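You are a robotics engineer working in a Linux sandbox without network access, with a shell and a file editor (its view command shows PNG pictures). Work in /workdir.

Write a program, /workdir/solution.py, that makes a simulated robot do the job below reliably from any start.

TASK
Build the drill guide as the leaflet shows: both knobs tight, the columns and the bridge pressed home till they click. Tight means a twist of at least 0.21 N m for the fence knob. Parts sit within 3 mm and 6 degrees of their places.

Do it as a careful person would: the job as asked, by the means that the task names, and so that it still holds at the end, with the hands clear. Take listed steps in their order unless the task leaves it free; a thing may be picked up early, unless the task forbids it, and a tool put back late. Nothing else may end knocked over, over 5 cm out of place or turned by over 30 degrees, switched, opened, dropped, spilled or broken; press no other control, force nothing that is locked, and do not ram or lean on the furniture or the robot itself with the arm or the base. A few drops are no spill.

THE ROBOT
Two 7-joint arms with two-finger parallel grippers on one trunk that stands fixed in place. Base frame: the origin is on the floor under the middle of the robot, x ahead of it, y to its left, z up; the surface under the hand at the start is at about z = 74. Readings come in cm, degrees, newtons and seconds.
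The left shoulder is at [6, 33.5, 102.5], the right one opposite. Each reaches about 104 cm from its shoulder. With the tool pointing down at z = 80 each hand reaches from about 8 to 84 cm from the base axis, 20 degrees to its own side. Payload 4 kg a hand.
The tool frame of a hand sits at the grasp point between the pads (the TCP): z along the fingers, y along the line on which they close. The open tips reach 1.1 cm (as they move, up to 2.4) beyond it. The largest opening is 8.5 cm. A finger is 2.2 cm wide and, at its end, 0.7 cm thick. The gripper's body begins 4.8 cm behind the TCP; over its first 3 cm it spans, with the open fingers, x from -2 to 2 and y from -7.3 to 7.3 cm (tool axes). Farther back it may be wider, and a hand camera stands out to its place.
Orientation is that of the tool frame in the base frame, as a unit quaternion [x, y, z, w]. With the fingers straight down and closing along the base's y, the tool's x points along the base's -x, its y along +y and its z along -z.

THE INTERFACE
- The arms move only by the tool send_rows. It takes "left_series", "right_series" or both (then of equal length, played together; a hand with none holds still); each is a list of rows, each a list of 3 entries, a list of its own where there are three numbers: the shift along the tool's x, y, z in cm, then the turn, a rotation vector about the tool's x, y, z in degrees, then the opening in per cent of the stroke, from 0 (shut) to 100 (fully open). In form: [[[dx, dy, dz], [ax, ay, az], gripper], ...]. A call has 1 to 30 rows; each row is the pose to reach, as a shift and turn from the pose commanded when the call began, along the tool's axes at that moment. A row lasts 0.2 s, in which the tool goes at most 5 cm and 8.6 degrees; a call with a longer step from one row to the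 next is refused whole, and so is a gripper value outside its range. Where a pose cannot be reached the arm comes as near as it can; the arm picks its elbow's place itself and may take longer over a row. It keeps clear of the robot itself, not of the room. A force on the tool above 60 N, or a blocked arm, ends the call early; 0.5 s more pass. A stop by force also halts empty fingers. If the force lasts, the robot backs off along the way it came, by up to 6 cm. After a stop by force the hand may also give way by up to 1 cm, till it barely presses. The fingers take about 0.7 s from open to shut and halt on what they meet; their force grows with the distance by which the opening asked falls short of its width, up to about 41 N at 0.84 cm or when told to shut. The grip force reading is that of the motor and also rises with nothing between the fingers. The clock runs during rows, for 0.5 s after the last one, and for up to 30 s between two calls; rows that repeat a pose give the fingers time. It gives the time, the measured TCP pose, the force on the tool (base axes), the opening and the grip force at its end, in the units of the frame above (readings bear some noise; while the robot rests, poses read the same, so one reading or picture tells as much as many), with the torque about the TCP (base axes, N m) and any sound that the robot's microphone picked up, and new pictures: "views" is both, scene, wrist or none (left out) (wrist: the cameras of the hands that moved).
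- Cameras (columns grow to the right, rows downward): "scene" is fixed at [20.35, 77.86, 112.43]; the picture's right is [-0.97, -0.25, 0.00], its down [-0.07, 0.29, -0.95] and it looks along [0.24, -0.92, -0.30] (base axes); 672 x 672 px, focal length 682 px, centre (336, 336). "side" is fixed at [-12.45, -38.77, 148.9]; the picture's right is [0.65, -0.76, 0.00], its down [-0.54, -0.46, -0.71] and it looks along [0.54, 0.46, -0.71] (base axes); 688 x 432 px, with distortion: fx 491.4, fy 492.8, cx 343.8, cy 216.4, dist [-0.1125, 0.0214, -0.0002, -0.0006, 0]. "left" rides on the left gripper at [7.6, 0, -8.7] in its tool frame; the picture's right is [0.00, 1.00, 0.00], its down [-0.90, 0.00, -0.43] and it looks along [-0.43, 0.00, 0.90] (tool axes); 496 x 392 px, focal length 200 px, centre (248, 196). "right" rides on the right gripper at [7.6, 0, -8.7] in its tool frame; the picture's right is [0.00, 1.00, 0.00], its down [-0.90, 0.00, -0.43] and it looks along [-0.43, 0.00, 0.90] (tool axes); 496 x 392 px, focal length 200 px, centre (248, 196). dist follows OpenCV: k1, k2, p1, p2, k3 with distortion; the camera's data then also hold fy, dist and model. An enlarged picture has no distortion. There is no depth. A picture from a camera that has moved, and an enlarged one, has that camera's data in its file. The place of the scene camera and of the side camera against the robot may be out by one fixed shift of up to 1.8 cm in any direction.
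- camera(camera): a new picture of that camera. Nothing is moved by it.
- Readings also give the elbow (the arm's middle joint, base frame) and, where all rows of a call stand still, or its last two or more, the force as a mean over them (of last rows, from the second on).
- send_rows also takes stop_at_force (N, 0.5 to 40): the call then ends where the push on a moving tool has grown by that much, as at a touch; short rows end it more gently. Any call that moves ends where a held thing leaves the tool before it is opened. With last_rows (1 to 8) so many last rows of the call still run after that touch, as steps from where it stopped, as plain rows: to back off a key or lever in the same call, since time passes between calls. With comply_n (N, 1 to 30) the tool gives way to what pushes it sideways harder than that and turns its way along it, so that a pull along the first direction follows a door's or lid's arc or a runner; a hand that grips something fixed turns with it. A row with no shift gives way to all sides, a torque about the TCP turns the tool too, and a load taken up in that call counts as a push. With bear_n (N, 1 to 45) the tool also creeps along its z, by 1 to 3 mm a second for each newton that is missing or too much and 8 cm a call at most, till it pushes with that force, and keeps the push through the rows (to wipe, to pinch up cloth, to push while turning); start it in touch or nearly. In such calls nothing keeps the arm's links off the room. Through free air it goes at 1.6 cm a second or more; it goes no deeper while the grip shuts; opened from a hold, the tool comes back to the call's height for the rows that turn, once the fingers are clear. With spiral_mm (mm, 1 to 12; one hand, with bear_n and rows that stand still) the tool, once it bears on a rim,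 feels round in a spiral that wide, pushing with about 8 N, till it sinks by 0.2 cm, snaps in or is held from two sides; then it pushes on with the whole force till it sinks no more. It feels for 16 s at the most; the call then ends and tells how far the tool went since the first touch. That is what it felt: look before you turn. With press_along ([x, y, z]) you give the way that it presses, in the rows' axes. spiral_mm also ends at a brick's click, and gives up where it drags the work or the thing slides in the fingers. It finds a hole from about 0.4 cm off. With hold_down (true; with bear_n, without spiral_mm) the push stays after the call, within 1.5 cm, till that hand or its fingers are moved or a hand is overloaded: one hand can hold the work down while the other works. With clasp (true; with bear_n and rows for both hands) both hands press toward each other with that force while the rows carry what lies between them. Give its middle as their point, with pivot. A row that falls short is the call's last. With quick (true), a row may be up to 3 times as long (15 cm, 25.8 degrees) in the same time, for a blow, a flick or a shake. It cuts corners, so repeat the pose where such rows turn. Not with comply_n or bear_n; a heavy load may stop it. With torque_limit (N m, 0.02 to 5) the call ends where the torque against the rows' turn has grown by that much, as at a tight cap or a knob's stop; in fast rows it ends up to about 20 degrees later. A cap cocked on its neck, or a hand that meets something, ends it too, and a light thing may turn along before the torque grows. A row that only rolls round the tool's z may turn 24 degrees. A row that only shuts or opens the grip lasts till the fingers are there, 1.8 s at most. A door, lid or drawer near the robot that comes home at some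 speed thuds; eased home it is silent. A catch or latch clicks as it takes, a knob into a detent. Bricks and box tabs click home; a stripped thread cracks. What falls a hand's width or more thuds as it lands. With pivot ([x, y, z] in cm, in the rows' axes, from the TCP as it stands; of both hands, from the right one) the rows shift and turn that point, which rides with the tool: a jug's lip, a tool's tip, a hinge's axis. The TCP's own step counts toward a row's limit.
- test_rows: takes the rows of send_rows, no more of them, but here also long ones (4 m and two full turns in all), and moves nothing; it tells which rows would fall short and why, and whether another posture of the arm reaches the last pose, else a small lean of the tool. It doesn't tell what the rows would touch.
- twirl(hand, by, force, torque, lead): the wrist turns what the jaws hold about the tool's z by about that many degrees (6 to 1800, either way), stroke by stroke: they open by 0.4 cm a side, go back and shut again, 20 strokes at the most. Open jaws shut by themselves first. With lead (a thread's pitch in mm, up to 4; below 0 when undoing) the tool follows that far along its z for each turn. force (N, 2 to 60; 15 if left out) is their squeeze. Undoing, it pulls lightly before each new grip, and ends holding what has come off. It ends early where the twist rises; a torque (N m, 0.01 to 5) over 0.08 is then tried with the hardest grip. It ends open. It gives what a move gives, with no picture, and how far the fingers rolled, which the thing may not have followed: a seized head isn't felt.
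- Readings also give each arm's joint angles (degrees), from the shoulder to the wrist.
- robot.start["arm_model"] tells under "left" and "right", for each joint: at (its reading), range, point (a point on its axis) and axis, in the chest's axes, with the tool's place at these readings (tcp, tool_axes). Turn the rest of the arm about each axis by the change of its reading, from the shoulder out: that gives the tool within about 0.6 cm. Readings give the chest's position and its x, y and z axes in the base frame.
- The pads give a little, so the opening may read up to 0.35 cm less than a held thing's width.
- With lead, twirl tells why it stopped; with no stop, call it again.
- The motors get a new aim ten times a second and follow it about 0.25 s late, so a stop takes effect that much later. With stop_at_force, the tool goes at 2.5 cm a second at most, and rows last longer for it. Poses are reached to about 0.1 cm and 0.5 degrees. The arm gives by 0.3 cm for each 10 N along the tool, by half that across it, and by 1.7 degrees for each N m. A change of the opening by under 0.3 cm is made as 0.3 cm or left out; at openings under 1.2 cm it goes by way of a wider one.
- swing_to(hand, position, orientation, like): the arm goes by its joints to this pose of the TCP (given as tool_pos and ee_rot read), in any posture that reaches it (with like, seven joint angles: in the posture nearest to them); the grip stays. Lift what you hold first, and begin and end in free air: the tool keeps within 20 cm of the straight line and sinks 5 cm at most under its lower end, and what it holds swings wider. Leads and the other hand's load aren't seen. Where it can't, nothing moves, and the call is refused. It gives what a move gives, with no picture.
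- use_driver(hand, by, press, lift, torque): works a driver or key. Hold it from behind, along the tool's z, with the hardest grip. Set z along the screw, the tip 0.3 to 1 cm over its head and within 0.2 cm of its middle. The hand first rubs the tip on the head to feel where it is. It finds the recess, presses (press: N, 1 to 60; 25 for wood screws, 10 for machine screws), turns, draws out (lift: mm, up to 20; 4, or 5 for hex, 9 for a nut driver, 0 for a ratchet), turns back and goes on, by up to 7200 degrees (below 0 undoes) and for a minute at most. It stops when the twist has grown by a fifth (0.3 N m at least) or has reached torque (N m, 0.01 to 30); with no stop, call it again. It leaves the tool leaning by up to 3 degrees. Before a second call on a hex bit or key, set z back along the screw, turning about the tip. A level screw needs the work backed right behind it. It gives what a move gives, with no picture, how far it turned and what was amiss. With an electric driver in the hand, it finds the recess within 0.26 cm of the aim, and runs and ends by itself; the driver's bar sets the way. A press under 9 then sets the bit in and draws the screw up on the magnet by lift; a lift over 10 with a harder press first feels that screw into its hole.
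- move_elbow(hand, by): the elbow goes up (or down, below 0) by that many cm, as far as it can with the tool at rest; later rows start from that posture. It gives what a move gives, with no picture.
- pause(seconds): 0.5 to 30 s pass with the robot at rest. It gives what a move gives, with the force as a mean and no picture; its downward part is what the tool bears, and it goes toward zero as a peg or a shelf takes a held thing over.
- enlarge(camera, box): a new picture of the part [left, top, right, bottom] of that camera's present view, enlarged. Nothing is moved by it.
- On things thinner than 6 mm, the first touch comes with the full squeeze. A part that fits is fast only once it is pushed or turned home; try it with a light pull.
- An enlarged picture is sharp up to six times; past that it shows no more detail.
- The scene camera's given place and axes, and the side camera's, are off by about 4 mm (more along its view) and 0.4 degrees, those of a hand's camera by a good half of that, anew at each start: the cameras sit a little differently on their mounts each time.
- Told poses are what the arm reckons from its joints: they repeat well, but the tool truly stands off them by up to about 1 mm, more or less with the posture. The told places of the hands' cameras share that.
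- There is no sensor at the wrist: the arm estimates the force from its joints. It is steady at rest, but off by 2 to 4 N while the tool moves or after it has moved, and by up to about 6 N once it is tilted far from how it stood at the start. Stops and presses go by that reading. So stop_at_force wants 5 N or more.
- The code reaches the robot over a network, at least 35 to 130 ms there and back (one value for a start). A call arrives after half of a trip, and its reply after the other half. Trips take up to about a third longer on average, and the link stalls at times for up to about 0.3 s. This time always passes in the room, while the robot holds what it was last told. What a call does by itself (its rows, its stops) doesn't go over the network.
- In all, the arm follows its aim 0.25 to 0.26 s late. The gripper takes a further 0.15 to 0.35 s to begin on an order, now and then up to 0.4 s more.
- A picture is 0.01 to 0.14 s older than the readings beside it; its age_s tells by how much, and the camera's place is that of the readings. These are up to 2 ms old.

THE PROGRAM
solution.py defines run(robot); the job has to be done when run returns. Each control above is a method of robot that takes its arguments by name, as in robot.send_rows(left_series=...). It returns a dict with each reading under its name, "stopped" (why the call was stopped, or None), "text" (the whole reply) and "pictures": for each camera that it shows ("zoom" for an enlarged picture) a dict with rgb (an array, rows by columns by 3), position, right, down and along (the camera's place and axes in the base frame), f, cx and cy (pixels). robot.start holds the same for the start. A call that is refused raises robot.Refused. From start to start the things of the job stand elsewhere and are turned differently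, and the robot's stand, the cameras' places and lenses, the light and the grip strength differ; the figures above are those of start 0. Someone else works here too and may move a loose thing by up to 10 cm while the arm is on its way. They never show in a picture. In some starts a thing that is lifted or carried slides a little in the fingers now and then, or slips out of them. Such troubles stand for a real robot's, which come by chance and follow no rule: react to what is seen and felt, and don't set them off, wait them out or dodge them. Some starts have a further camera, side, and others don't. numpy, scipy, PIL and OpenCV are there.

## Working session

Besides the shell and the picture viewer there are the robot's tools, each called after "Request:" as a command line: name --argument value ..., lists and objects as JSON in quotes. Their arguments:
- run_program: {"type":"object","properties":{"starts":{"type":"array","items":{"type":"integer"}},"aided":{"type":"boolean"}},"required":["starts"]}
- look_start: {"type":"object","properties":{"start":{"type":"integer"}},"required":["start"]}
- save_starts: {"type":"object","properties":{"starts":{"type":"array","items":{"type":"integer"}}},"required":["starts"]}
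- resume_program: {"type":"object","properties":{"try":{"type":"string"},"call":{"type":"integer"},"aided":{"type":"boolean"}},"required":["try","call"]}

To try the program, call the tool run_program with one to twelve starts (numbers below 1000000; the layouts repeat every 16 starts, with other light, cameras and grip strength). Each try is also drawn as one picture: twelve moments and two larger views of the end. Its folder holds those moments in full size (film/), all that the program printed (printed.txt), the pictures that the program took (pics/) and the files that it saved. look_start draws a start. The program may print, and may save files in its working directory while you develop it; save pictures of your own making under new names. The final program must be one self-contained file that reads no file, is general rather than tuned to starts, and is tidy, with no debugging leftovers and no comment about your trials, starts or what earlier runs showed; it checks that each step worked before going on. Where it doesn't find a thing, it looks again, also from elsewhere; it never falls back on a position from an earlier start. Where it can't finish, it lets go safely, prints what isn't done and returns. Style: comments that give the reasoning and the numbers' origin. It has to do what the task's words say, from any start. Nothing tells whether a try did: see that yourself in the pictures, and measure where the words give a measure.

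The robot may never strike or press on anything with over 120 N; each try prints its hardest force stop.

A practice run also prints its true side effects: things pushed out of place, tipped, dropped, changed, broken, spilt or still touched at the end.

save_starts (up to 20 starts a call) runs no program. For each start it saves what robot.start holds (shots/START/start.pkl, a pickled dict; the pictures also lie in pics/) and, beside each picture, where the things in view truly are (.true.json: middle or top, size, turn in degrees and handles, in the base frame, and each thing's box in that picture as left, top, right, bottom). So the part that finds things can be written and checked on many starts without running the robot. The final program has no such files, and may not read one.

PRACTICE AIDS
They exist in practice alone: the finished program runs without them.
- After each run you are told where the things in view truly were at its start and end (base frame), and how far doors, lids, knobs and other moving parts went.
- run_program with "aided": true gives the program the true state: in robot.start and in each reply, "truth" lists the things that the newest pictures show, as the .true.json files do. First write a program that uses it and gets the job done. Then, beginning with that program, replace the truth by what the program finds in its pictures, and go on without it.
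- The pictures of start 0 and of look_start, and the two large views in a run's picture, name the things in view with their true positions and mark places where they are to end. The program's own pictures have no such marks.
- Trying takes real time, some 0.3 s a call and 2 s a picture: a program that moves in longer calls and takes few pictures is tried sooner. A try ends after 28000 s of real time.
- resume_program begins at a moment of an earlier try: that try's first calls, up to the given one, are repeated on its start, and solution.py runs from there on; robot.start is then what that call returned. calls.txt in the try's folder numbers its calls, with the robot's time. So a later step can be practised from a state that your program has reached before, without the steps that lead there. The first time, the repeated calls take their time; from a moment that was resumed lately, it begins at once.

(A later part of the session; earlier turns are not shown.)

```bash
cd /workdir/dev; cat d_find.py
```

```text
# ---------------------------------------------------------------------------
# Maps of the bench, and finding things on it
# ---------------------------------------------------------------------------

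PLAIN, FAINT = 0.42, 0.12  # parts score 0.35 to 0.8 in the pictures, and other things under 0.3
LAYER = 0.6  # between the heights at which views are laid over one another


class Grid:
    """Square cells over a piece of the bench; maps on it are indexed [y, x]."""

    def __init__(self, low, high, step):
        self.low, self.step = np.array(low[:2], float), step
        self.size = tuple(int(n) + 1 for n in (np.array(high[:2]) - self.low) / step)

    def points(self):
        x, y = np.meshgrid(*(self.low[k] + self.step * np.arange(self.size[k]) for k in (0, 1)))
        return np.stack([x, y, 0 * x], -1)

    def cells(self, points):
        """Indices into a flattened map."""
        x, y = (np.clip((points[..., k] - self.low[k]) / self.step + 0.5, 0, self.size[k] - 1).astype(np.int32)
                for k in (0, 1))
        return y * self.size[0] + x

    def heights(self, bodies, floor):
        """The floor raised to the top of the bodies; each prism counts as flat-topped and solid below."""
        out = np.broadcast_to(floor, self.size[::-1]).astype(np.float32)
        for shape, T in bodies:
            for corners in shape.corners():
                points = apply(T, corners)
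                outline = cv2.convexHull(np.rint(16 * (points[:, :2] - self.low) / self.step).astype(np.int32))
                mask = cv2.fillConvexPoly(np.zeros(out.shape, np.uint8), outline, 1, shift=4) > 0
                out[mask] = np.maximum(out[mask], points[:, 2].max())
        return out


def disc_kernel(radius):
    return cv2.getStructuringElement(cv2.MORPH_ELLIPSE, (2 * int(round(radius)) + 1,) * 2)


def ramp(value, zero, one):
    return np.clip((value - zero) / (one - zero), 0, 1)


def colour_map(view, colour):
    key = colour, tuple(view.lens.gains)
    if view.colour[1] != key:
        view.colour = classify(view, colour).astype(np.float32), key
    return view.colour[0]


def ridges(light, half_width):
    """Lines that are lighter than both their sides."""
    return ramp(light - cv2.morphologyEx(light, cv2.MORPH_OPEN, disc_kernel(half_width)), 0.05, 0.3)


def classify(view, colour):
    """How much each pixel looks like a colour, 0 to 1.

    The bounds lie between what the parts read and what their backgrounds (board, grey table, wood) read.
    """
    light, red, blue = view.hues()
    if colour == "bright":
        return ramp(light, -0.5, 1.0)
    if colour == "ridge":
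        return ridges(light, view.f / 40)
    if colour == "teal":
        return ramp(red, -0.24, -0.36) * ramp(blue, 0.43, 0.33)
    if colour == "blue":
        return ramp(blue, 0.33, 0.43)
    if colour == "red":
        return ramp(red + 0.6 * np.minimum(blue, 0), 0.17, 0.35)
    if colour == "brass":
        return ramp(-blue - 1.2 * np.maximum(red, 0), 0.15, 0.45)
    if colour == "board":
        return ramp(np.hypot(red, blue), 0.17, 0.1) * ramp(abs(light + 0.2), 0.8, 0.5)
    # Grey lies at red -0.135, blue 0.2.
    grey = ramp(0.2 * blue - 0.135 * red, 0.015, 0.04) * ramp(red, -0.36, -0.26) * ramp(blue, 0.46, 0.36)
    if colour == "black":  # the camera's lamp turns black tops grey
        return np.maximum(ramp(light, -0.8, -1.2), grey * ramp(light, 0.28, 0.0))
    if colour == "white":
        return grey * ramp(light, 0.1, 0.45)
    if colour == "steel":  # a rod shows as a light streak
        return grey * ridges(light, view.f / 30)
    rough = cv2.GaussianBlur(abs(light - cv2.GaussianBlur(light, (0, 0), 2)), (0, 0), 3)
    return cv2.GaussianBlur(grey, (0, 0), 2) * ramp(rough, 0.03, 0.1)  # a coil


def overlay(views, colour, grid, levels, known=()):
    """How much the views agree that each cell on each level has the colour. Known bodies are left out."""
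    total = np.zeros((len(levels),) + grid.size[::-1] + (2,), np.float32)
    cells = (grid.points()[..., :2] - grid.low) / grid.step
    for view in views:
        free = np.float32(1) - cv2.dilate(view.covered(view.screens + list(known)), disc_kernel(2))
        blur = 0.3 * grid.step * view.f / max(view.eye[2] - levels[0], 5)
        layers = cv2.GaussianBlur(np.dstack([colour_map(view, colour) * free, free]), (0, 0), max(blur, 0.5))
        K = np.array([[view.f, 0, view.middle[0]], [0, view.f, view.middle[1]], [0, 0, 1]]) @ inv(view.frame)[:3]
        for i, z in enumerate(levels):
            H = K @ [[grid.step, 0, grid.low[0]], [0, grid.step, grid.low[1]], [0, 0, z], [0, 0, 1]]
            ahead = cells @ H[2, :2] + H[2, 2] > 1
            seen = cv2.warpPerspective(layers, H, grid.size, flags=cv2.INTER_LINEAR | cv2.WARP_INVERSE_MAP)
            total[i] += seen * ahead[..., None]
    return total[..., 0] / (total[..., 1] + 0.2)


def patches(mask, grid, least):
    """The points (x, y) of each connected patch of a map that covers `least` square cm, largest first."""
    labels, _ = ndimage.label(mask)
    sizes = np.bincount(labels[mask], minlength=1) * grid.step ** 2
    return [grid.points()[labels == k][:, :2].astype(np.float32) for k in np.argsort(-sizes) if sizes[k] > least]


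def rectangle(points, z):
    """The pose and half sizes of the least rectangle round points, turned by under 45 degrees."""
    centre, size, turn = cv2.minAreaRect(points)
    quarters = round(turn / 90)
    return pose([*centre, z], rot_z(turn - 90 * quarters)), np.roll(size, quarters) / 2


def best_match(image, grid, points, signs, spots, yaws):
    """The level pose, of those at the spots, in which the points cover most of a map; and how much."""
    merits = np.array([image.ravel()[grid.cells(spots[:, None] + points @ rot_z(yaw).T)] @ signs for yaw in yaws])
    turn, spot = np.unravel_index(merits.argmax(), merits.shape)
    return pose(spots[spot], rot_z(yaws[turn])), merits.max() / len(points)


def attitudes(kind):
    """The turns in which a part may lie, so close together that its ends are at most 0.5 cm from one of them."""
    step = min(30.0, np.degrees(1.0 / kind.radius))
    rests = list(kind.rests)
    if kind.round and kind.radius < 2.5:  # short round parts also lean on the board's edge
        rests += [rot([0, tilt, 0]) for tilt in ((40, 65) if kind.reversible else (35, 65, 115, 145))]
    turns = []
    for R in rests:
        span = 360 * (np.hypot(R[0, 2], R[1, 2]) if kind.round else 1)
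        turns += [rot_z(yaw) @ R for yaw in np.linspace(0, 360, int(span / step) + 1, endpoint=False)]
    return turns


def spread(points, count):
    return points[np.random.default_rng(0).permutation(len(points))[:count]]


def likeness(kind, T, views, others):
    """How well the part's colour fills its outline and ends there, 0 to 1.

    A scrap of a part fits almost anywhere, so it counts less unless a good share of it is in sight.
    """
    points, normals, painted = kind.shape.skin()
    painted = painted & (normals @ T[2, :3] > kind.least_upward)
    points, normals = apply(T, points[painted]), normals[painted] @ T[:3, :3].T
    fill, spill, seen = [], [0.0], 0.0
    for view in views:
        facing = spread(points[(unit(view.eye - points) * normals).sum(1) > 0.3], 80)
        shown = view.shows(facing, others)
        if shown.sum() > 5:
            facing, seen = facing[shown], seen + shown.mean()
            colour, outline = colour_map(view, kind.colour), view.covered([(kind.shape, T)])
            apart = cv2.distanceTransform(1 - outline, cv2.DIST_L2, 3) / view.scale(facing[0])
            beside = (apart > 0.15) & (apart < 0.6) & (view.covered(view.in_front(points, others)) == 0)
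            fill += list(sample(colour, view.project(facing)[None])[0])
            spill += list(spread(colour[beside], len(facing)))
    return np.mean(fill) * ((1 - np.mean(spill)) * min(seen / min(0.55 * len(views), 2.0), 1)) ** 2 if fill else 0.0


def scored(kind, T, views, others, slack):
    """Fits a part, and scores it from 0 to 1 by both edges and colour."""
    T, borne = fit_pose(kind.shape, T, views, slack, others)
    mirror = kind is COLUMN and abs(T[2, 2]) > 0.95  # upright it has no colour of its own, and counts as middling
    return Part(kind, T, borne * np.sqrt(0.6 if mirror else likeness(kind, T, views, others)))


class Part:
    def __init__(self, kind, T, score=1.0):
        self.kind, self.T, self.score = kind, T, score

    @property
    def body(self):
        return self.kind.shape, self.T

    @property
    def middle(self):
        return apply(self.T, self.kind.middle)

    def overlaps(self, other):
        mine = spread(apply(self.T, self.kind.shape.skin()[0]), 200)
        return (other.kind.shape.distance(apply(inv(other.T), mine), False) < 0.05).mean() > 0.15


class Search:
    """A search for one kind of part on a piece of the bench, in some views."""

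    def __init__(self, bench, kind, views, grid):
        self.bench, self.kind, self.views, self.grid, self.others = bench, kind, views, grid, bench.bodies()
        self.ground, self.low = bench.grid.heights(self.others, bench.floor), bench.floor.min()
        self.tops = cv2.dilate(np.maximum(self.ground, bench.clutter), disc_kernel(2))

    def volume(self):
        """Where the views agree on the part's colour, in layers."""
        alike = [k.shape for k in [BASE] + sum(FAMILIES, []) if k.colour == self.kind.colour]
        levels = self.low + LAYER * np.arange(int((self.kind.height + 5) / LAYER))
        return overlay(self.views, self.kind.colour, self.grid, levels, [b for b in self.others if b[0] in alike])

    def coloured(self, points):
        level = np.clip((points[..., 2] - self.low) / LAYER + 0.5, 0, len(self.volume) - 1).astype(np.int32)
        return self.volume.ravel()[level * self.volume[0].size + self.grid.cells(points)].mean(-1)

    def gap(self, ground, points):
        return (points[..., 2] - ground.ravel()[self.bench.grid.cells(points)]).min(-1)

    def probes(self, R):
        """From the middle of a part turned by R: points that should have its colour, points just outside its
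        outline that should not (this tells a part from a wide patch), and points on its underside."""
        kind, (skin, normals, painted) = self.kind, self.kind.shape.skin()
        points, facing = (skin - kind.middle) @ R.T, normals @ R[2]
        outer = points + 0.8 * unit((normals @ R.T) * [1, 1, 0])
        clear = kind.shape.distance(outer @ R + kind.middle, False) > 0.6
        return (spread(points[painted & (facing > kind.least_upward)], 24),
                spread(outer[painted & (abs(facing) < 0.8) & clear], 24),
                np.vstack([points[points[:, 2].argmin()], spread(points[facing < -0.3], 150)]))

    def guesses(self):
        """Yields, place by place and best first, poses in which the part would fill a patch of its colour."""
        bench, kind, grid = self.bench, self.kind, self.grid
        hint = cv2.dilate(self.volume.max(0), disc_kernel(min(kind.radius / 2, 2) / grid.step))
        every = 1 if kind.radius < 3 else 2
        spots = grid.points()[::every, ::every][hint[::every, ::every] > 0.4]
        tall = bench.grid.heights([body for body in self.others if body[0] is TUB], bench.clutter)
        spots = spots[tall.ravel()[bench.grid.cells(spots)] < self.low + 3]
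        if not len(spots):
            return
        turns = np.array(attitudes(kind))
        merits, heights = np.zeros((2, len(turns), 2, len(spots)), np.float32)
        for R, merit, height in zip(turns, merits, heights):
            inner, outer, under = self.probes(R)
            # It lies on the bare floor (or in its holder), or else on top of something low.
            height[:] = [-self.gap(ground, spots[:, None] + under[:30]) for ground in (bench.floor, self.ground)]
            for k, used in enumerate([slice(None), abs(height[1] - height[0] - 1.4) < 1.1]):
                at = (spots + np.outer(height[k], UP))[used, None]
                merit[k, used] = self.coloured(at + inner) - self.coloured(at + outer) - 0.1 * k
        # At each place: for every way of lying the best turn, and the best that faces the other way.
        best = merits.max((0, 1))
        tilts, heading = np.round(tilt_of(turns) / 5), turns[:, :2, 2 if kind.round else 0]
        while best.max() > max(0.1, 0.3 * merits.max()):
            here = np.flatnonzero(norm(spots - spots[best.argmax()]) < 1 + 0.6 * min(kind.radius, 2.5))
            poses, place, least = [], merits[..., here], 0.5 * best.max()
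            for tilt in np.unique(tilts):
                left = tilts == tilt
                while left.any() and place[left].max() > least:
                    turn, k, spot = np.unravel_index((place * left[:, None, None]).argmax(), place.shape)
                    at = spots[here[spot]] + heights[turn, k, here[spot]] * UP
                    poses.append(pose(at - turns[turn] @ kind.middle, turns[turn]))
                    left &= heading @ heading[turn] < -0.01
            yield poses
            best[norm(spots - spots[best.argmax()]) < min(kind.radius, 2.5) + 0.6] = 0

    def leaning(self, T):
        """A pose near T in which a long part lies with one end on something: low, and where its colour is."""
        inner, outer, under = (points @ T[:3, :3] + self.kind.middle for points in self.probes(T[:3, :3]))
        for share in (1.0, 0.6, 0.35, 0.2):
            poses = nudged(T, SCATTER * share * [1.5, 1.5, 0, 25, 25, 12], apply(T, self.kind.middle))
            poses[:, 2, 3] -= self.gap(self.ground, apply(poses, under))
            height = apply(poses, [self.kind.middle])[:, 0, 2]
            T = poses[(self.coloured(apply(poses, inner)) - self.coloured(apply(poses, outer)) - 0.1 * height).argmax()]
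        return T

    def judged(self, part):
        """Marks a fit down if it floats, or is sunk into the bench or the guide, by more than a fit may err."""
        bench, points = self.bench, apply(part.T, self.kind.shape.skin()[0])
        solid = bench.guide() + [(BOARD, bench.board)] * (bench.board is not None)
        depths = [-shape.distance(apply(inv(T), points)).min() for shape, T in solid]
        off = max(depths + [bench.table - points[:, 2].min(), self.gap(self.tops, points) / 2])
        part.score *= 0.4 + 0.6 * ramp(off, 0.6, 0.3)
        return part

    def refit(self, T, shift=0.5, rise=0.3, turn=14.0):
        """Fits the part from a guess."""
        turn = min(turn, np.degrees(1.2 * shift / self.kind.radius))
        slack = (shift, shift, rise, turn, turn, turn)
        return self.fit(settle(self.kind.shape, T, self.views, slack, self.others)[0], slack)

    def fit(self, T, slack):
        return self.judged(scored(self.kind, T, self.views, self.others, slack))

    def polished(self, part):
        """The best of a fit, the same laid flat on the floor, and their twins that have nearly the same outline."""
        tries = [part]
        for T in part.T @ self.kind.twins:
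            tries += [self.refit(T, 0.25, 0.25, 8.0), self.fit(T, (0.2, 0.2, 0.2, 3, 3, 3))]
            if min(tilt_of(T), 180 - tilt_of(T)) < 30:
                T = nudged(T, np.append([0, 0, 0], rotvec(rot_between(T[:3, 2], np.sign(T[2, 2]) * UP))), part.middle)
                T = shifted(T, -self.gap(self.bench.floor, apply(T, self.kind.shape.skin()[0])) * UP)
                tries.append(self.fit(T, (0.3, 0.3, 0.05, 0.5, 0.5, 3)))
                tries[-1].score *= 1.15  # most things lie flat
        return max(tries, key=lambda p: p.score)

    def places(self, wanted=1, likely=(), favour=1.0):
        """The places where the views might show the part, best first.

        It goes from the likely poses on to ever fainter patches, till the wanted number fit beyond doubt.
        """
        found, places = [], []
        for poses in itertools.islice(itertools.chain([likely], self.guesses()), 6 + 4 * wanted):
            fits = [self.refit(T) for T in poses]
            if self.kind.radius > 4 and poses is not likely and max(p.score for p in fits) < PLAIN:
                fits += [self.refit(self.leaning(T)) for T in poses if tilt_of(T) > 20 or self.kind is not COLUMN]
            fits += [self.polished(p) for p in sorted(fits, key=lambda p: -p.score)[:1] if p.score > 0.1]
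            found += [Part(p.kind, p.T, p.score * (favour if poses is likely else 1)) for p in fits]
            places = []
            for part in sorted(found, key=lambda p: -p.score):
                if not any(part.overlaps(other) for other in places):
                    places.append(part)
            if sum(part.score > PLAIN for part in places) >= wanted:
                break
        return places


class Bench:
    """Where everything is: the base with what is built on it, the loose parts, and what stands round them."""

    def __init__(self, table):
        self.grid = Grid((12, -70), (95, 70), 0.15)
        self.table = table
        self.floor = np.full(self.grid.size[::-1], table + BOARD_THICK, np.float32)  # table and board
        self.clutter = np.zeros_like(self.floor)  # heights of the things that are no part of the job
        self.base = self.board = None
        self.fixed, self.loose = [], []
        self.built = []  # (kind, pose in the base's frame)

    def guide(self):
        members = [] if self.base is None else [(BASE, np.eye(4))] + self.built
        return [(kind.shape, self.base @ seat) for kind, seat in members]

    def bodies(self, without=()):
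        return self.fixed + self.guide() + [part.body for part in self.loose if part not in without]

    def heights(self, without=()):
        return self.grid.heights(self.bodies(without), np.maximum(self.floor, self.clutter))

    def find_base(self, views):
        """Seeks the base all over the bench. Tells how well the best place fits."""
        before, self.base = self.base, None
        found = Search(self, BASE, views, Grid((25, -35), (75, 35), 0.3)).places()
        if not found:
            self.base = before
            return 0.0
        self.base = pose(np.append(found[0].T[:2, 3], self.floor.max()), rot_z(yaw_of(found[0].T)))
        return found[0].score

    def find_board(self, views):
        grid = Grid(self.base[:2, 3] - [35, 45], self.base[:2, 3] + [35, 45], 0.3)
        brown = (overlay(views, "board", grid, [self.base[2, 3]])[0] > 0.45).astype(np.uint8)
        brown = cv2.morphologyEx(brown, cv2.MORPH_OPEN, disc_kernel(4))  # drops the table's wooden edge
        for points in patches(brown > 0, grid, 700)[:1]:
            T = rectangle(points, self.base[2, 3])[0] @ pose([-BOARD.solids[0].centre[0], 0, 0])
            slack = (1.5, 1.5, 0.01, 0.01, 0.01, 2.0)
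            whole = Shape(BOARD.solids + FIXTURES.solids, step=0.4)
            self.board, borne = fit_pose(whole, settle(whole, T, views, slack)[0], views, slack)
            self.table = self.board[2, 3] - BOARD_THICK
            self.floor = self.grid.heights([(BOARD, self.board)], self.table)
            self.fixed = [(FIXTURES, self.board)]
            return borne
        return 0.0

    def find_clutter(self, views):
        """The leaflet behind the board, and the laundry and its tub at the sides."""
        grid = Grid(self.board[:2, 3] - [25, 62], self.board[:2, 3] + [50, 62], 0.25)
        # The leaflet's foot is a straight step from grey to white on the table; from there it leans back.
        strip = np.array([(x, y, 0) for x in (-2, -1, -0.3, 0.5, 1.2, 2) for y in range(-15, 16)])
        spots = apply(self.board, [(x, 0, 0) for x in np.arange(16.5, 40, 0.25)])
        foot, _ = best_match(overlay(views, "bright", grid, [self.table])[0], grid, strip, np.sign(strip[:, 0]),
                                spots, np.arange(-20, 21, 1.0))
        behind = apply(inv(foot), self.grid.points())[..., 0]
        self.clutter = np.where(behind > 0, self.table + np.minimum(LEAFLET_SLOPE * behind + 0.3, LEAFLET_HEIGHT), 0)
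        # Shirts lie piled with things on top, or heaped in a tub whose rim is a sharp outline at its height.
        rims = overlay(views, "ridge", grid, [self.table + TUB.solids[0].z1])[0]
        wall, outward = TUB.solids[0].outline(1.0)
        rim, signs = np.vstack([wall + k * outward for k in (0.1, 1.15, -0.95)]), np.repeat([2, -1, -1], len(wall))
        heaps = []
        for points in patches(overlay(views, "blue", grid, [self.table + 3.5])[0] > 0.6, grid, 60):
            T, half = rectangle(points, self.table)
            spots = Grid(T[:2, 3] - 6, T[:2, 3] + 6, 0.3).points().reshape(-1, 3) + self.table * UP
            tub, _ = best_match(rims, grid, rim, signs, spots, np.arange(-9, 10, 1.5))
            slack = (0.6, 0.6, 0.01, 0.01, 0.01, 1.5)
            tub, borne = fit_pose(TUB_WITH_LIP, settle(TUB_WITH_LIP, tub, views, slack)[0], views, slack)
            if borne > 0.3:
                self.fixed.append((TUB, tub))
                heaps.append((TUB_HEAP, tub))
            else:
                heaps.append((Shape([Prism(0, 0, *(half - inset), 0, top) for inset, top in PILE_STEPS]), T))
        self.clutter = self.grid.heights(heaps, self.clutter)

    def find_parts(self, kinds, views, rejected=()):
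        """Adds the parts of these kinds that are missing from the list; look-alikes are sought together."""
        grid = Grid(self.board[:2, 3] - [24, 38], self.board[:2, 3] + [33, 42], 0.3)
        found = []
        for kind in kinds:
            # Upright columns show faintly, so their rack gets the benefit of the doubt.
            racked = [self.board @ pose(at) for at in COLUMN_RACK if kind is COLUMN]
            if self.missing(kind):
                found += Search(self, kind, views, grid).places(sum(map(self.missing, kinds)), racked, favour=1.5)
        for part in sorted(found, key=lambda p: -p.score):
            taken = self.loose + [p for p in rejected if p.kind is part.kind]
            if self.missing(part.kind) and part.score > FAINT and not any(part.overlaps(p) for p in taken):
                self.loose.append(part)

    def missing(self, kind):
        return kind.count - sum(p.kind is kind for p in self.loose) - sum(k is kind for k, _ in self.built)
```

```bash
cd /workdir/dev; cat a_geom.py b_parts.py c_fit.py | head -640
```

```text
import collections
import contextlib
import functools
import itertools

import cv2
import numpy as np
from scipy import ndimage
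from scipy.spatial.transform import Rotation

UP = np.array([0.0, 0.0, 1.0])


# ---------------------------------------------------------------------------
# Poses (4 x 4 matrices; cm and degrees throughout)
# ---------------------------------------------------------------------------

def norm(v):
    return np.linalg.norm(v, axis=-1)


def unit(v):
    v = np.asarray(v, float)
    return v / np.maximum(norm(v), 1e-9)[..., None]


def rot(vector):
    return Rotation.from_rotvec(np.radians(vector)).as_matrix()


def rotvec(R):
    return np.degrees(Rotation.from_matrix(R).as_rotvec())


def rot_z(angle):
    return rot(np.multiply.outer(angle, UP))


def rot_between(a, b):
    """The shortest turn that takes direction a to direction b."""
    axis = np.cross(a, b)
    angle = np.degrees(np.arctan2(norm(axis), np.dot(a, b)))
    if norm(axis) < 1e-6:
        axis = np.cross(a, [0.6, 0.48, 0.64])
    return rot(unit(axis) * angle)


def angle_about(a, b, axis):
    return np.degrees(np.arctan2((np.cross(a, b) * axis).sum(-1), (a * b).sum(-1)))


def wrap(angle):
    return (angle + 180.0) % 360.0 - 180.0


def pose(p=(0, 0, 0), R=np.eye(3)):
    p, R = np.asarray(p, float), np.asarray(R, float)
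    T = np.zeros(np.broadcast_shapes(p.shape[:-1], R.shape[:-2]) + (4, 4))
    T[..., :3, :3], T[..., :3, 3], T[..., 3, 3] = R, p, 1.0
    return T


def inv(T):
    return np.linalg.inv(T)


def apply(T, points):
    """Points (n, 3) in the frame T, or in each of a stack of frames."""
    points = np.asarray(points, float)
    if T.ndim == 2:
        return points @ T[:3, :3].T + T[:3, 3]
    return points @ np.swapaxes(T[..., :3, :3], -1, -2) + T[..., None, :3, 3]


def shifted(T, shift):
    T = T.copy()
    T[..., :3, 3] += shift
    return T


def near(a, b, cm, degrees):
    return norm(a[:3, 3] - b[:3, 3]) < cm and norm(rotvec(a[:3, :3].T @ b[:3, :3])) < degrees


def tilt_of(T):
    return np.degrees(np.arccos(np.clip(T[..., 2, 2], -1, 1)))


def yaw_of(T):
    return np.degrees(np.arctan2(T[1, 0], T[0, 0]))


# ---------------------------------------------------------------------------
# Shapes: one description serves for pictures, for hiding and for clearance
# ---------------------------------------------------------------------------

class Prism:
    """An upright prism on a rounded rectangle; a cylinder is the fully rounded case."""

    def __init__(self, x, y, half_x, half_y, z0, z1, radius=0.0, turn=0.0, chamfer=0.0, paint=True):
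        self.centre = np.array([x, y], float)
        self.core = np.array([half_x, half_y], float) - radius
        self.z0, self.z1, self.radius, self.chamfer = z0, z1, radius, chamfer
        self.axes = rot_z(turn)[:2, :2]
        self.paint = paint  # whether it has the colour that the shape is known by

    def across(self, points):
        """Signed distance from the side wall."""
        q = np.abs((points[..., :2] - self.centre) @ self.axes) - self.core
        a, b = q[..., 0], q[..., 1]
        return np.hypot(np.maximum(a, 0), np.maximum(b, 0)) + np.minimum(np.maximum(a, b), 0) - self.radius

    def along(self, points):
        return np.maximum(self.z0 - points[..., 2], points[..., 2] - self.z1)

    def outline(self, step):
        """Points round the wall, and their outward normals."""
        points, normals = [], []
        corners = self.core * np.array([[1, 1], [-1, 1], [-1, -1], [1, -1]])
        arc = max(2, int(np.ceil(self.radius * np.pi / 2 / step)))
        for k in range(4):
            angles = (k + np.append((np.arange(arc) + 0.5) / arc, 1)) * np.pi / 2
            ways = np.stack([np.cos(angles), np.sin(angles)], -1)
            if self.radius > 0:
                points += list(corners[k] + self.radius * ways[:-1])
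                normals += list(ways[:-1])
            side = corners[(k + 1) % 4] - corners[k]
            count = int(round(norm(side) / step))
            for i in range(count):
                points.append(corners[k] + side * (i + 0.5) / count + self.radius * ways[-1])
                normals.append(ways[-1])
        flat = np.zeros((len(points), 1))
        return (np.hstack([np.array(points) @ self.axes.T + self.centre, flat]),
                np.hstack([np.array(normals) @ self.axes.T, flat]))


def disc(diameter, z0, z1, x=0.0, y=0.0, **more):
    return Prism(x, y, diameter / 2, diameter / 2, z0, z1, diameter / 2, **more)


def box(x0, x1, y0, y1, z0, z1, radius=0.0, **more):
    return Prism((x0 + x1) / 2, (y0 + y1) / 2, abs(x1 - x0) / 2, abs(y1 - y0) / 2, z0, z1, radius, **more)


def bar(a, b, width, z0, z1):
    """A strip with round ends from a to b."""
    a, b = np.array(a, float), np.array(b, float)
    turn = np.degrees(np.arctan2(*(b - a)[::-1]))
    return Prism(*(a + b) / 2, norm(b - a) / 2 + width / 2, width / 2, z0, z1, width / 2, turn)


class Shape:
    """A union of prisms less some bores."""

    def __init__(self, solids, bores=(), step=0.25):
        self.solids, self.bores, self.step = list(solids), list(bores), step
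        self.round = all(not s.centre.any() and not s.core.any() for s in self.solids + self.bores)
        self._creases = self._skin = self._corners = self._pieces = None
        self._seen = {}
        points = np.vstack(self.corners())
        self.centre = (points.min(0) + points.max(0)) / 2
        self.reach = norm(points - self.centre).max()

    def pieces(self):
        """A spread-out shape as its single prisms, so that those far from a place can be left out."""
        if self._pieces is None:
            self._pieces = [Shape([s]) for s in self.solids] if not self.bores and len(self.solids) > 1 else [self]
        return self._pieces

    def distance(self, points, hollow=True):
        """Signed distance of points from the surface."""
        nearest = np.full(points.shape[:-1], np.inf)
        for s in self.solids:
            a, b = s.across(points), s.along(points)
            d = np.hypot(np.maximum(a, 0), np.maximum(b, 0)) + np.minimum(np.maximum(a, b), 0)
            nearest = np.minimum(nearest, np.maximum(d, (a + b + s.chamfer) * 0.707) if s.chamfer else d)
        for s in self.bores if hollow else ():
            a, b = s.across(points), s.along(points)
            mouth = np.clip(s.chamfer + b, 0, s.chamfer)
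            nearest = np.maximum(nearest, -np.maximum(a - mouth, b - 0.1))
        return nearest

    def corners(self):
        """For each prism, points whose hull it is."""
        if self._corners is None:
            self._corners = []
            for s in self.solids:
                ways = rot_z(np.arange(0, 360, 15 if s.radius else 90) + 0.01)[:, :2, 0]
                rim = (np.sign(ways) * s.core + s.radius * ways) @ s.axes.T + s.centre
                self._corners.append(np.array([(x, y, z) for x, y in rim for z in (s.z0, s.z1)]))
        return self._corners

    def creases(self):
        """Points on the sharp edges, the way that each edge runs, and whether it is a bore's."""
        if self._creases is None:
            points, ways, bored = [], [], []
            for sign, prisms in ((1, self.solids), (-1, self.bores)):
                for s in prisms:
                    p, n = s.outline(self.step)
                    rims = [(s.z0, s.chamfer), (s.z1, s.chamfer)]
                    if s.chamfer:
                        rims += [(s.z0 + s.chamfer, 0), (s.z1 - s.chamfer, 0)]
                    for z, inset in rims:
                        q = p - sign * inset * n + z * UP
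                        # Round a true edge, the solid fills more or less than half of a small circle.
                        ring = [np.cos(t) * n + np.sin(t) * UP for t in (np.arange(16) + 0.5) * np.pi / 8]
                        filled = sum((self.distance(q + 0.03 * r) < 0).astype(int) for r in ring)
                        keep = (filled > 0) & (filled < 16) & (np.abs(filled - 8) > 1)
                        points.append(q[keep])
                        ways.append(np.cross(UP, n)[keep])
                        bored.append(np.full(keep.sum(), sign < 0))
            self._creases = np.vstack(points), np.vstack(ways), np.concatenate(bored)
        return self._creases

    def flanks(self, eye):
        """Points on the lines where the side walls turn away from an eye."""
        points = [np.zeros((0, 3))]
        for s in self.solids:
            if not hasattr(s, "rim"):
                s.rim = s.outline(0.06 if s.radius else 0.1)[0]
            rays = s.rim[:, :2] - eye[:2]
            ahead = s.centre - eye[:2]
            if s.across(eye) > 0.5:
                bearing = np.arctan2(rays @ [-ahead[1], ahead[0]], rays @ ahead)
                count = max(1, int((s.z1 - s.z0 - 2 * s.chamfer) / self.step))
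                heights = s.z0 + s.chamfer + (np.arange(count) + 0.5) / count * (s.z1 - s.z0 - 2 * s.chamfer)
                points += [s.rim[k] + np.outer(heights, UP) for k in (bearing.argmin(), bearing.argmax())]
        return np.vstack(points)

    def hides(self, points, eye, margin, first):
        """Which points it hides from an eye: steps along each ray by the free distance."""
        ways = unit(eye - points)
        ends = np.minimum(norm(eye - points) - 2.5, norm(points - self.centre) + self.reach)
        out, gone = np.zeros(len(points), bool), np.full(len(points), first)
        live = np.arange(len(points))
        while len(live):
            d = self.distance(points[live] + ways[live] * gone[live, None]) - margin
            out[live[d < 0]] = True
            gone[live] += np.maximum(d, 0.06 + 0.08 * gone[live])
            live = live[(d >= 0) & (gone[live] < ends[live])]
        return out

    def edges(self, eye):
        """The creases and flanks that an eye can see."""
        spun = rot_z(np.degrees(np.arctan2(eye[1], eye[0]))) if self.round else np.eye(3)
        eye = eye @ spun
        flanks = self.flanks(eye)
        points, ways, bored = self.creases()
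        points, ways = np.vstack([points, flanks]), np.vstack([ways, np.tile(UP, (len(flanks), 1))])
        # What is hidden changes slowly with the eye's place, so it is kept for cells of about 6 degrees.
        cell = tuple(np.round(10 * unit(eye))) + (round(4 * np.log(norm(eye))), len(points))
        if cell not in self._seen:
            self._seen[cell] = (self.distance(points) > -0.03) & ~self.hides(points, eye, -0.015, 0.1)
        keep = self._seen[cell]
        return points[keep] @ spun.T, ways[keep] @ spun.T, np.pad(bored, (0, len(flanks)))[keep]

    def skin(self):
        """Points all over the surface, some 3 mm apart, their normals and whether they are painted."""
        if self._skin is None:
            points, normals, painted = [], [], []
            step = max(0.3, self.step)
            for s in self.solids:
                p, n = s.outline(step)
                count = max(2, int(round((s.z1 - s.z0) / step)))
                walls = [(p + (s.z0 + (i + 0.5) / count * (s.z1 - s.z0)) * UP, n) for i in range(count)]
                xs, ys = (np.arange(p[:, k].min() + step / 3, p[:, k].max(), step) for k in (0, 1))
                grid = np.array([(x, y, 0.0) for x in xs for y in ys]).reshape(-1, 3)
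                faces = [(grid + z * UP, np.tile(sign * UP, (len(grid), 1))) for z, sign in ((s.z0, -1), (s.z1, 1))]
                for q, m in walls + faces:
                    keep = (self.distance(q + 0.1 * m) > 0.05) & (self.distance(q - 0.1 * m) < 0)
                    points.append(q[keep])
                    normals.append(m[keep])
                    painted.append(np.full(keep.sum(), s.paint))
            self._skin = np.vstack(points), np.vstack(normals), np.concatenate(painted)
        return self._skin


# ---------------------------------------------------------------------------
# The kit. Sizes were measured in enlarged pictures of the parts. Each part's
# origin is under its axis, and its frame is turned as it sits in the guide:
# x from the fence toward the lettering, y along the line of the columns.
# ---------------------------------------------------------------------------

class Kind:
    """A kind of part.

    grips: (centre, width, height of the band that the pads can bear on, ways to close).
    rests: turns about x and y in which it can lie. Round parts are also sought leaning.
    twins: (turn, rise) after which it has nearly the same outline.
    """

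    def __init__(self, name, colour, shape, grips=(), rests=((0, 0),), reversible=False, count=1, twins=()):
        self.name, self.colour, self.shape, self.grips, self.count = name, colour, shape, grips, count
        self.rests = [rot([a, b, 0]) for a, b in rests]
        self.round, self.reversible = shape.round, reversible
        self.least_upward = 0.5 if colour in ("white", "steel") else -0.3  # metal mirrors the board in its sides
        self.twins = np.array([np.eye(4)] + [pose([0, 0, rise], rot(turn)) for turn, rise in twins])
        points, _, painted = shape.skin()
        self.middle = points[painted].mean(0) * ([0, 0, 1] if self.round else 1)
        self.height = max(s.z1 for s in shape.solids)
        self.radius = norm(points - self.middle).max()


ANY_WAY, ACROSS, HALF_TURN = range(0, 360, 15), (0, 180), ((0, 0, 180), 0)
BOTH_ENDS, ONE_END = ((0, 0), (0, 90), (0, 180)), ((0, 0), (0, 90))
COLUMN_AT = [np.array([1.5, y, 0.0]) for y in (-5.5, 5.5)]  # in the base's frame, as are the next two
STUD_AT = [np.array([-4.3, y, 0.0]) for y in (-3.5, 3.5)]
BUSH_AT = np.array([1.5, 0.0, 0.0])
PLATE, BOSS, STUD = 1.2, 3.8, 3.75  # heights of the base's plate, bosses and studs
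LUG_AT = np.array([-2.8, 2.5, 0.0])  # in the carriage's frame

BASE = Kind("base", "teal", Shape(
    [box(-6, 6, -8.5, 8.5, 0, PLATE, 1.4)] + [disc(3.2, PLATE, BOSS, *at[:2]) for at in COLUMN_AT]
    + [disc(0.6, PLATE, STUD, *at[:2], paint=False) for at in STUD_AT],
    [disc(2.1, 0, PLATE, *BUSH_AT[:2])] + [disc(1.45, PLATE, BOSS, *at[:2], chamfer=0.12) for at in COLUMN_AT],
    step=0.35), twins=[HALF_TURN])
FENCE = Kind("fence", "white", Shape(
    [box(-1.8, 1.8, -6.5, 6.5, 1.0, 2.2), box(-1.8, -1.35, -6.5, 6.5, 0, 1.0, paint=False)],
    [disc(0.77, 1.0, 2.2, 0.5, y) for y in (-3.5, 3.5)], step=0.3),
    [((0, y, 1.6), 3.6, 1.2, ACROSS) for y in (0, -1.5, 1.5)],
    ((0, 0), (0, 18), (0, 180), (0, -90), (0, 74)), twins=[HALF_TURN])
BUSH = Kind("bush", "brass", Shape(
    [disc(2.65, 1.1, 2.2), disc(2.0, 0, 1.1)], [disc(0.8, 0, 2.2, chamfer=0.08)]),
    [((0, 0, 1.65), 2.6, 1.1, ANY_WAY)], BOTH_ENDS + ((0, 73.5),))
KNOB = Kind("knob", "black", Shape(
    [disc(2.8, 0.9, 2.1), disc(1.4, 0, 0.9)], [disc(0.66, 0, 2.1)]),
    [((0, 0, 1.5), 2.8, 1.2, ANY_WAY)], BOTH_ENDS, count=2)
COLUMN = Kind("column", "steel", Shape([disc(1.4, 0, 16.6, chamfer=0.18)], step=0.2),
              [((0, 0, z), 1.4, 4.0, ANY_WAY) for z in (14.4, 11.5, 8.3)],
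              ONE_END, reversible=True, count=2)
< truncated lines 331-342 >
... = Kind("stop ring", "red", Shape([disc(2.55, 0, 1.2)], [disc(1.5, 0, 1.2, chamfer=0.06)]),
            [((0, 0, 0.6), 2.55, 1.2, ANY_WAY)], ONE_END, reversible=True)
STOP = Kind("depth stop", "brass", Shape([disc(1.8, 4.5, 6.0), disc(0.8, 0, 4.5, paint=False)], step=0.2),
            [((0, 0, 5.25), 1.8, 1.5, ANY_WAY)], ((0, 0), (0, 84), (0, 180)))
BRIDGE = Kind("bridge", "black", Shape(
    [disc(2.7, 0, 1.6, 0, y) for y in (-5.5, 5.5)] + [bar((0, s * 5.5), (3.4, s * 3.4), 1.8, 0, 1.6) for s in (-1, 1)]
    + [bar((3.4, -3.4), (3.4, 3.4), 1.8, 0, 1.6)], [disc(1.45, 0, 1.0, 0, y) for y in (-5.5, 5.5)], step=0.3),
    [((3.4, 0, 0.8), 1.8, 1.6, ACROSS)], ((0, 0), (0, 180)), twins=[((180, 0, 0), 1.6)])
# Large parts are sought first, so that they can't be taken for small ones; look-alikes go together.
FAMILIES = [COLUMN], [CARRIAGE], [BRIDGE], [FENCE], [SPRING], [RING], [STOP, BUSH], [KNOB, SEAT]

# The parts board: origin on its top, under the place that it leaves for the base.
BOARD_THICK = 1.2
BOARD = Shape([box(-20, 13, -29, 29, -BOARD_THICK, 0)], step=0.6)
COLUMN_RACK = [np.array([9.0, y, 0.0]) for y in (18.5, 25.0)]
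FIXTURES = Shape(
    [box(-17.2, -13.6, 10.7, 14.3, 0, 1.5, 0.3), box(-15.8, -12.2, -27.3, -23.7, 0, 4.5, 0.3),
     box(-15.5, -13.3, -5, 5, 0, 1.2)]
    + [box(x - 1.6, x + 1.6, y - 1.6, y + 1.6, 0, 3.0, 0.3) for x, y, _ in COLUMN_RACK]
    + [disc(1.3, 0, 2.0, 1, y) for y in (18.5, 25.0)]
    + [disc(d, 0, top, 7.4, y) for y in (-25.5, -14.5) for d, top in ((2.2, 5.6), (1.2, 6.8))], step=0.3)

# What else stands on the bench, with heights from the table's top.
TUB = Shape([box(-15, 15, -11.5, 11.5, 0, 8.5, 2.0)], [box(-14.75, 14.75, -11.25, 11.25, 0.3, 8.5, 1.75)], step=0.6)
TUB_WITH_LIP = Shape(TUB.solids + [box(-15.45, 15.45, -11.95, 11.95, 8.2, 8.5, 2.45)], TUB.bores, step=0.6)
TUB_HEAP = Shape([box(-12, 12, -7, 7, 0, 11, 3.0), box(-11, 11, -5, 5, 0, 14.5, 3.0)])
PILE_STEPS = ((0.5, 4.2), (3.0, 7.5))  # (inset, height): the folded shirts, and what lies on them
LEAFLET_HEIGHT, LEAFLET_SLOPE = 26.0, 1.2


# ---------------------------------------------------------------------------
# Pictures, and fitting a shape's edges to them
# ---------------------------------------------------------------------------

BOARD_RGB = np.array([140, 118, 91], np.float32)  # the board's brown under middling light


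class Lens:
    """What is learnt about a camera: the correction to its told pose, and its colour gains."""

    def __init__(self):
        self.mount, self.gains = np.eye(4), np.ones(3, np.float32)


class View:
    """A picture with its camera. `screens` are the (shape, pose) of the own fingers and their load."""

    def __init__(self, picture, lens, screens=()):
        self.rgb, self.lens, self.screens = np.asarray(picture["rgb"]), lens, list(screens)
        u, _, vt = np.linalg.svd(np.stack([picture["right"], picture["down"], picture["along"]], 1))
        self.told = pose(picture["position"], u @ vt)
        self.f, self.middle = picture["f"], np.array([picture["cx"], picture["cy"]]) - 0.5
        self.colour = None, None  # the colour map made last, and what it is of
        # The root evens out contrast between black and bright parts.
        self.tone = cv2.GaussianBlur(np.sqrt(self.rgb.astype(np.float32) + 8), (0, 0), 0.9)

    @property
    def frame(self):
        return self.told @ self.lens.mount

    @property
    def eye(self):
        return self.frame[:3, 3]

    def hues(self):
        """Brightness, redness and blueness: logarithms against the board's brown, so light and camera drop out."""
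        logs = np.log(cv2.GaussianBlur(self.rgb.astype(np.float32), (0, 0), 0.7) / BOARD_RGB + 0.05)
        red, green, blue = np.moveaxis(logs + np.log(self.lens.gains), -1, 0)
        return green, red - green, blue - green

    def project(self, points):
        frame = self.frame
        q = (points - frame[:3, 3]) @ frame[:3, :3]
        return self.middle + self.f * q[..., :2] / np.maximum(q[..., 2:], 0.5)

    def inside(self, pixels, margin=3):
        return ((pixels > margin) & (pixels < np.array(self.rgb.shape[1::-1]) - 1 - margin)).all(-1)

    def scale(self, point):
        """Pixels per cm at a point."""
        return self.f / max((point - self.eye) @ self.frame[:3, 2], 0.5)

    def covered(self, bodies):
        """A mask of the pixels that the bodies take up."""
        mask = np.zeros(self.rgb.shape[:2], np.uint8)
        for shape, T in bodies:
            for corners in shape.corners():
                cv2.fillConvexPoly(mask, cv2.convexHull(np.rint(self.project(apply(T, corners))).astype(np.int32)), 1)
        return mask

    def in_front(self, points, others):
        """Those of the fingers and the other bodies that lie roughly in line with the points."""
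        ways = unit(points - self.eye)
        way = unit(ways.mean(0))
        cone, bodies = np.arccos(min((ways @ way).min(), 1)), []
        for shape, T in self.screens + list(others):
            for piece in shape.pieces():
                ahead = apply(T, piece.centre) - self.eye
                if np.arccos(min(unit(ahead) @ way, 1)) < cone + np.arcsin(min((piece.reach + 0.6) / norm(ahead), 1)):
                    bodies.append((piece, T))
        return bodies

    def shows(self, points, others=()):
        """Which points are in the picture and hidden neither by the fingers nor by the other bodies."""
        keep = self.inside(self.project(points))
        for shape, T in self.in_front(points[keep], others) if keep.any() else ():
            back = inv(T)
            keep[keep] = ~shape.hides(apply(back, points[keep]), apply(back, self.eye), 0.08, 0.25)
        return keep


def sample(image, pixels):
    """The image at pixels (..., n, 2), interpolated."""
    flat = pixels.reshape(-1, pixels.shape[-2], 2).astype(np.float32)
    parts = [cv2.remap(image, flat[i:i + 30000], None, cv2.INTER_LINEAR, borderMode=cv2.BORDER_REPLICATE)
             for i in range(0, len(flat), 30000)]
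    return np.concatenate(parts).reshape(pixels.shape[:-1] + image.shape[2:])


class Edges:
    """The edges of a shape at pose T that a view should show, and the contrast found across each."""

    def __init__(self, shape, T, view, others=None, seat=np.eye(4)):
        points, ways, bored = shape.edges(apply(inv(T @ seat), view.eye))
        points, ways = apply(seat, points), ways @ seat[:3, :3].T
        world = apply(T, points)
        keep = view.inside(view.project(world)) if others is None else view.shows(world, others)
        self.view, self.points, self.ways, self.bored = view, points[keep], ways[keep], bored[keep]

    def scan(self, T, reach):
        """Looks `reach` cm to either side of each edge."""
        view, world = self.view, apply(T, self.points)
        self.pixels = view.project(world)
        along = unit(view.project(world + 0.02 * self.ways @ T[:3, :3].T) - self.pixels)
        self.normals = np.stack([-along[:, 1], along[:, 0]], -1)
        self.span = max(reach * view.scale(world.mean(0)), 2.0)
        self.step = max(0.6, self.span / 14)
        count = int(self.span / self.step)
        offsets = np.arange(-count - 2, count + 3) * self.step
        line = self.pixels[:, None] + offsets[:, None] * self.normals[:, None]
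        # Averaging along the edge quiets the grain and edges that cross it.
        tones = sum(sample(view.tone, line + k * along[:, None]) for k in (-2.0, 0.0, 2.0)) / 3
        slope = norm(tones[:, 2:] - tones[:, :-2]) / min(2 * self.step, 2.4)
        a, b, c = slope[:, :-2], slope[:, 1:-1], slope[:, 2:]
        self.peaks = offsets[2:-2] + self.step * np.clip(0.5 * (a - c) / np.minimum(a - 2 * b + c, -1e-6), -0.5, 0.5)
        self.strength = np.where((b >= a) & (b > c) & (b > 0.07), b / (b + 0.35), 0)

    def match(self, T, reach):
        """Takes for each edge the strongest contrast near it."""
        self.scan(T, reach)
        rows, best = np.arange(len(self.points)), (self.strength * np.exp(-(self.peaks / self.span) ** 2)).argmax(1)
        self.found = self.pixels + self.peaks[rows, best, None] * self.normals
        self.weight = self.strength[rows, best]

    def pulls(self, T):
        """The edges' points, their cm per pixel, and the way in which each moves across itself in the picture."""
        world, frame = apply(T, self.points), self.view.frame
        q = (world - frame[:3, 3]) @ frame[:3, :3]
        pull = np.column_stack([self.normals, -(self.normals * q[:, :2]).sum(1) / q[:, 2]]) @ frame[:3, :3].T
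        return world, q[:, 2] / self.view.f, pull

    def misses(self, T, pivot, reach):
        """How far (cm) each match is off, its weight, and its rate under a shift and a turn about the pivot."""
        world, grain, pull = self.pulls(T)
        miss = ((self.found - self.view.project(world)) * self.normals).sum(1) * grain
        close = np.maximum(0.035, 0.8 * grain)
        self.borne = self.weight * np.exp(-0.5 * (miss / close) ** 2)
        # Neighbouring points err together, so each counts as good to 1 mm only.
        weight = self.weight / (1 + (miss / np.maximum(0.4 * reach, close)) ** 2) ** 2 / 0.1 ** 2
        return miss, weight, rates(world, pull, pivot)

    def votes(self, T, pivot, steps, reach, tolerance):
        """For each of many small steps of the pose, the contrast on which the edges then lie."""
        self.scan(T, reach)
        world, grain, pull = self.pulls(T)
        count = self.peaks.shape[1]
        apart = (np.arange(count) - np.arange(count)[:, None]) * self.step * grain.mean()
        spread = (self.strength[:, None] * np.exp(-0.5 * (apart / max(tolerance, grain.mean())) ** 2)).max(-1)
        at = np.rint(rates(world, pull, pivot) @ steps.T / (grain[:, None] * self.step)).astype(int) + count // 2
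        return np.take_along_axis(np.pad(spread, ((0, 0), (1, 1))), np.clip(at + 1, 0, count + 1), 1).sum(0)


def rates(points, pulls, pivot):
    return np.hstack([pulls, np.radians(np.cross(points - pivot, pulls))])


def nudged(T, step, pivot):
    """T turned about the pivot by step[3:] and moved by step[:3]; or the same for a stack of steps."""
    R = rot(step[..., 3:])
    return pose(pivot + step[..., :3] + R @ (T[:3, 3] - pivot), R @ T[:3, :3])


class Guide:
    """The base with the parts that sit on it, to be fitted as one shape."""

    def __init__(self, built):
        self.members, self.skin = [(BASE, np.eye(4))] + built, BASE.shape.skin


def edges_in(shape, T, views, others=None):
    if isinstance(shape, Guide):
        bodies = [(kind.shape, T @ seat) for kind, seat in shape.members]
        edges = [Edges(kind.shape, T, view, list(others or ()) + bodies[:k] + bodies[k + 1:], seat) for view in views
                 for k, (kind, seat) in enumerate(shape.members) if kind is not SPRING]  # a coil has no clean edge
    else:
        edges = [Edges(shape, T, view, others) for view in views]
    return [e for e in edges if len(e.points) > 5]


def support(edges):
    """The share of the edges that the pictures bear out. Bores tell which way a part lies, so they count more."""
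    borne, bored = (np.concatenate([getattr(e, name) for e in edges]) for name in ("borne", "bored"))
    return float(np.average(borne, weights=np.where(bored, max(1, min(5, 0.4 / max(bored.mean(), 0.01))), 1)))


SCATTER = np.vstack([np.zeros(6), np.random.default_rng(0).uniform(-1, 1, (600, 6))])


def settle(shape, T, views, slack, others=None, axes=np.eye(3)):
    """The pose within the slack whose edges find most contrast, and how much. It keeps a fit off wrong edges."""
    points = shape.skin()[0]
    edges = edges_in(shape, T, views, others)
    if not edges:
        return T, 0.0
    for share in (1.0, 0.45):
        steps = (SCATTER * np.array(slack) * share) @ np.kron(np.eye(2), axes.T)
        pivot = apply(T, points.mean(0))
        reach = share * (max(slack[:3]) + np.radians(max(slack[3:])) * norm(np.ptp(points, axis=0)) / 2) + 0.1
        votes = sum(e.votes(T, pivot, steps, reach, reach / 7) for e in edges) / sum(len(e.points) for e in edges)
        best = (votes * (1 - 0.03 * norm(SCATTER))).argmax()
        T = nudged(T, steps[best], pivot)
    return T, votes[best]


def fit_pose(shape, T, views, slack, others=(), axes=np.eye(3), reaches=(0.25, 0.15, 0.1, 0.07), prior=None):
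    """Moves T till the shape's edges lie on those in the views.

    slack: how far T (or the prior) may be out, in cm along and degrees about the three `axes`.
    Gives the pose and its support.
    """
    centre = shape.skin()[0].mean(0)
    prior = T if prior is None else prior
    basis = np.kron(np.eye(2), axes)
    stiffness = basis @ np.diag(1 / np.maximum(slack, 1e-3) ** 2) @ basis.T
    for round_, reach in enumerate(reaches):
        if round_ % 2 == 0:
            edges = edges_in(shape, T, views, others)
        if not edges:
            return prior, 0.0
        for e in edges:
            e.match(T, reach)
        for _ in range(3):
            pivot, H = apply(T, centre), stiffness.copy()
            g = stiffness @ np.append(apply(prior, centre) - pivot, rotvec(prior[:3, :3] @ T[:3, :3].T))
            for e in edges:
                miss, weight, J = e.misses(T, pivot, reach)
                H += J.T @ (J * weight[:, None])
                g += J.T @ (weight * miss)
            T = nudged(T, np.linalg.solve(H, g), pivot)
    return T, support(edges)


def calibrate(views, T, height_slack):
    """Finds the base's pose together with the cameras' true seats, from views of it from several sides."""
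    height = T[2, 3]
    lenses = list(dict.fromkeys(view.lens for view in views))
    # The base lies level; a hand camera sits some 3 mm and 0.3 degrees off its told place.
    stiffness = 1 / np.array([9, 9, height_slack, 0.01, 0.01, 9] + [0.3] * 6 * len(lenses)) ** 2
    for reach in (0.7, 0.5, 0.35, 0.25, 0.15, 0.1, 0.07):
        edges = edges_in(BASE.shape, T, views, ())
        for e in edges:
            e.match(T, reach)
        for _ in range(3):
            off = [(T[2, 3] - height) * UP, rotvec(T[:3, :3]) * [1, 1, 0]]
            off += [v for lens in lenses for v in (lens.mount[:3, 3], rotvec(lens.mount[:3, :3]))]
            H, g = np.diag(stiffness), -stiffness * np.concatenate(off)
            for e in edges:
                miss, weight, on_base = e.misses(T, T[:3, 3], reach)
                J, first = np.zeros((len(miss), len(g))), 6 + 6 * lenses.index(e.view.lens)
                world, _, pull = e.pulls(T)
                J[:, :6] = on_base
                J[:, first:first + 6] = -rates(world, pull, e.view.eye) @ np.kron(np.eye(2), e.view.frame[:3, :3])
                H += J.T @ (J * weight[:, None])
                g += J.T @ (weight * miss)
            step = np.linalg.solve(H, g).reshape(-1, 6)
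            T = nudged(T, step[0], T[:3, 3])
            for lens, change in zip(lenses, step[1:]):
                lens.mount = lens.mount @ pose(change[:3], rot(change[3:]))
    return T, support(edges)
```

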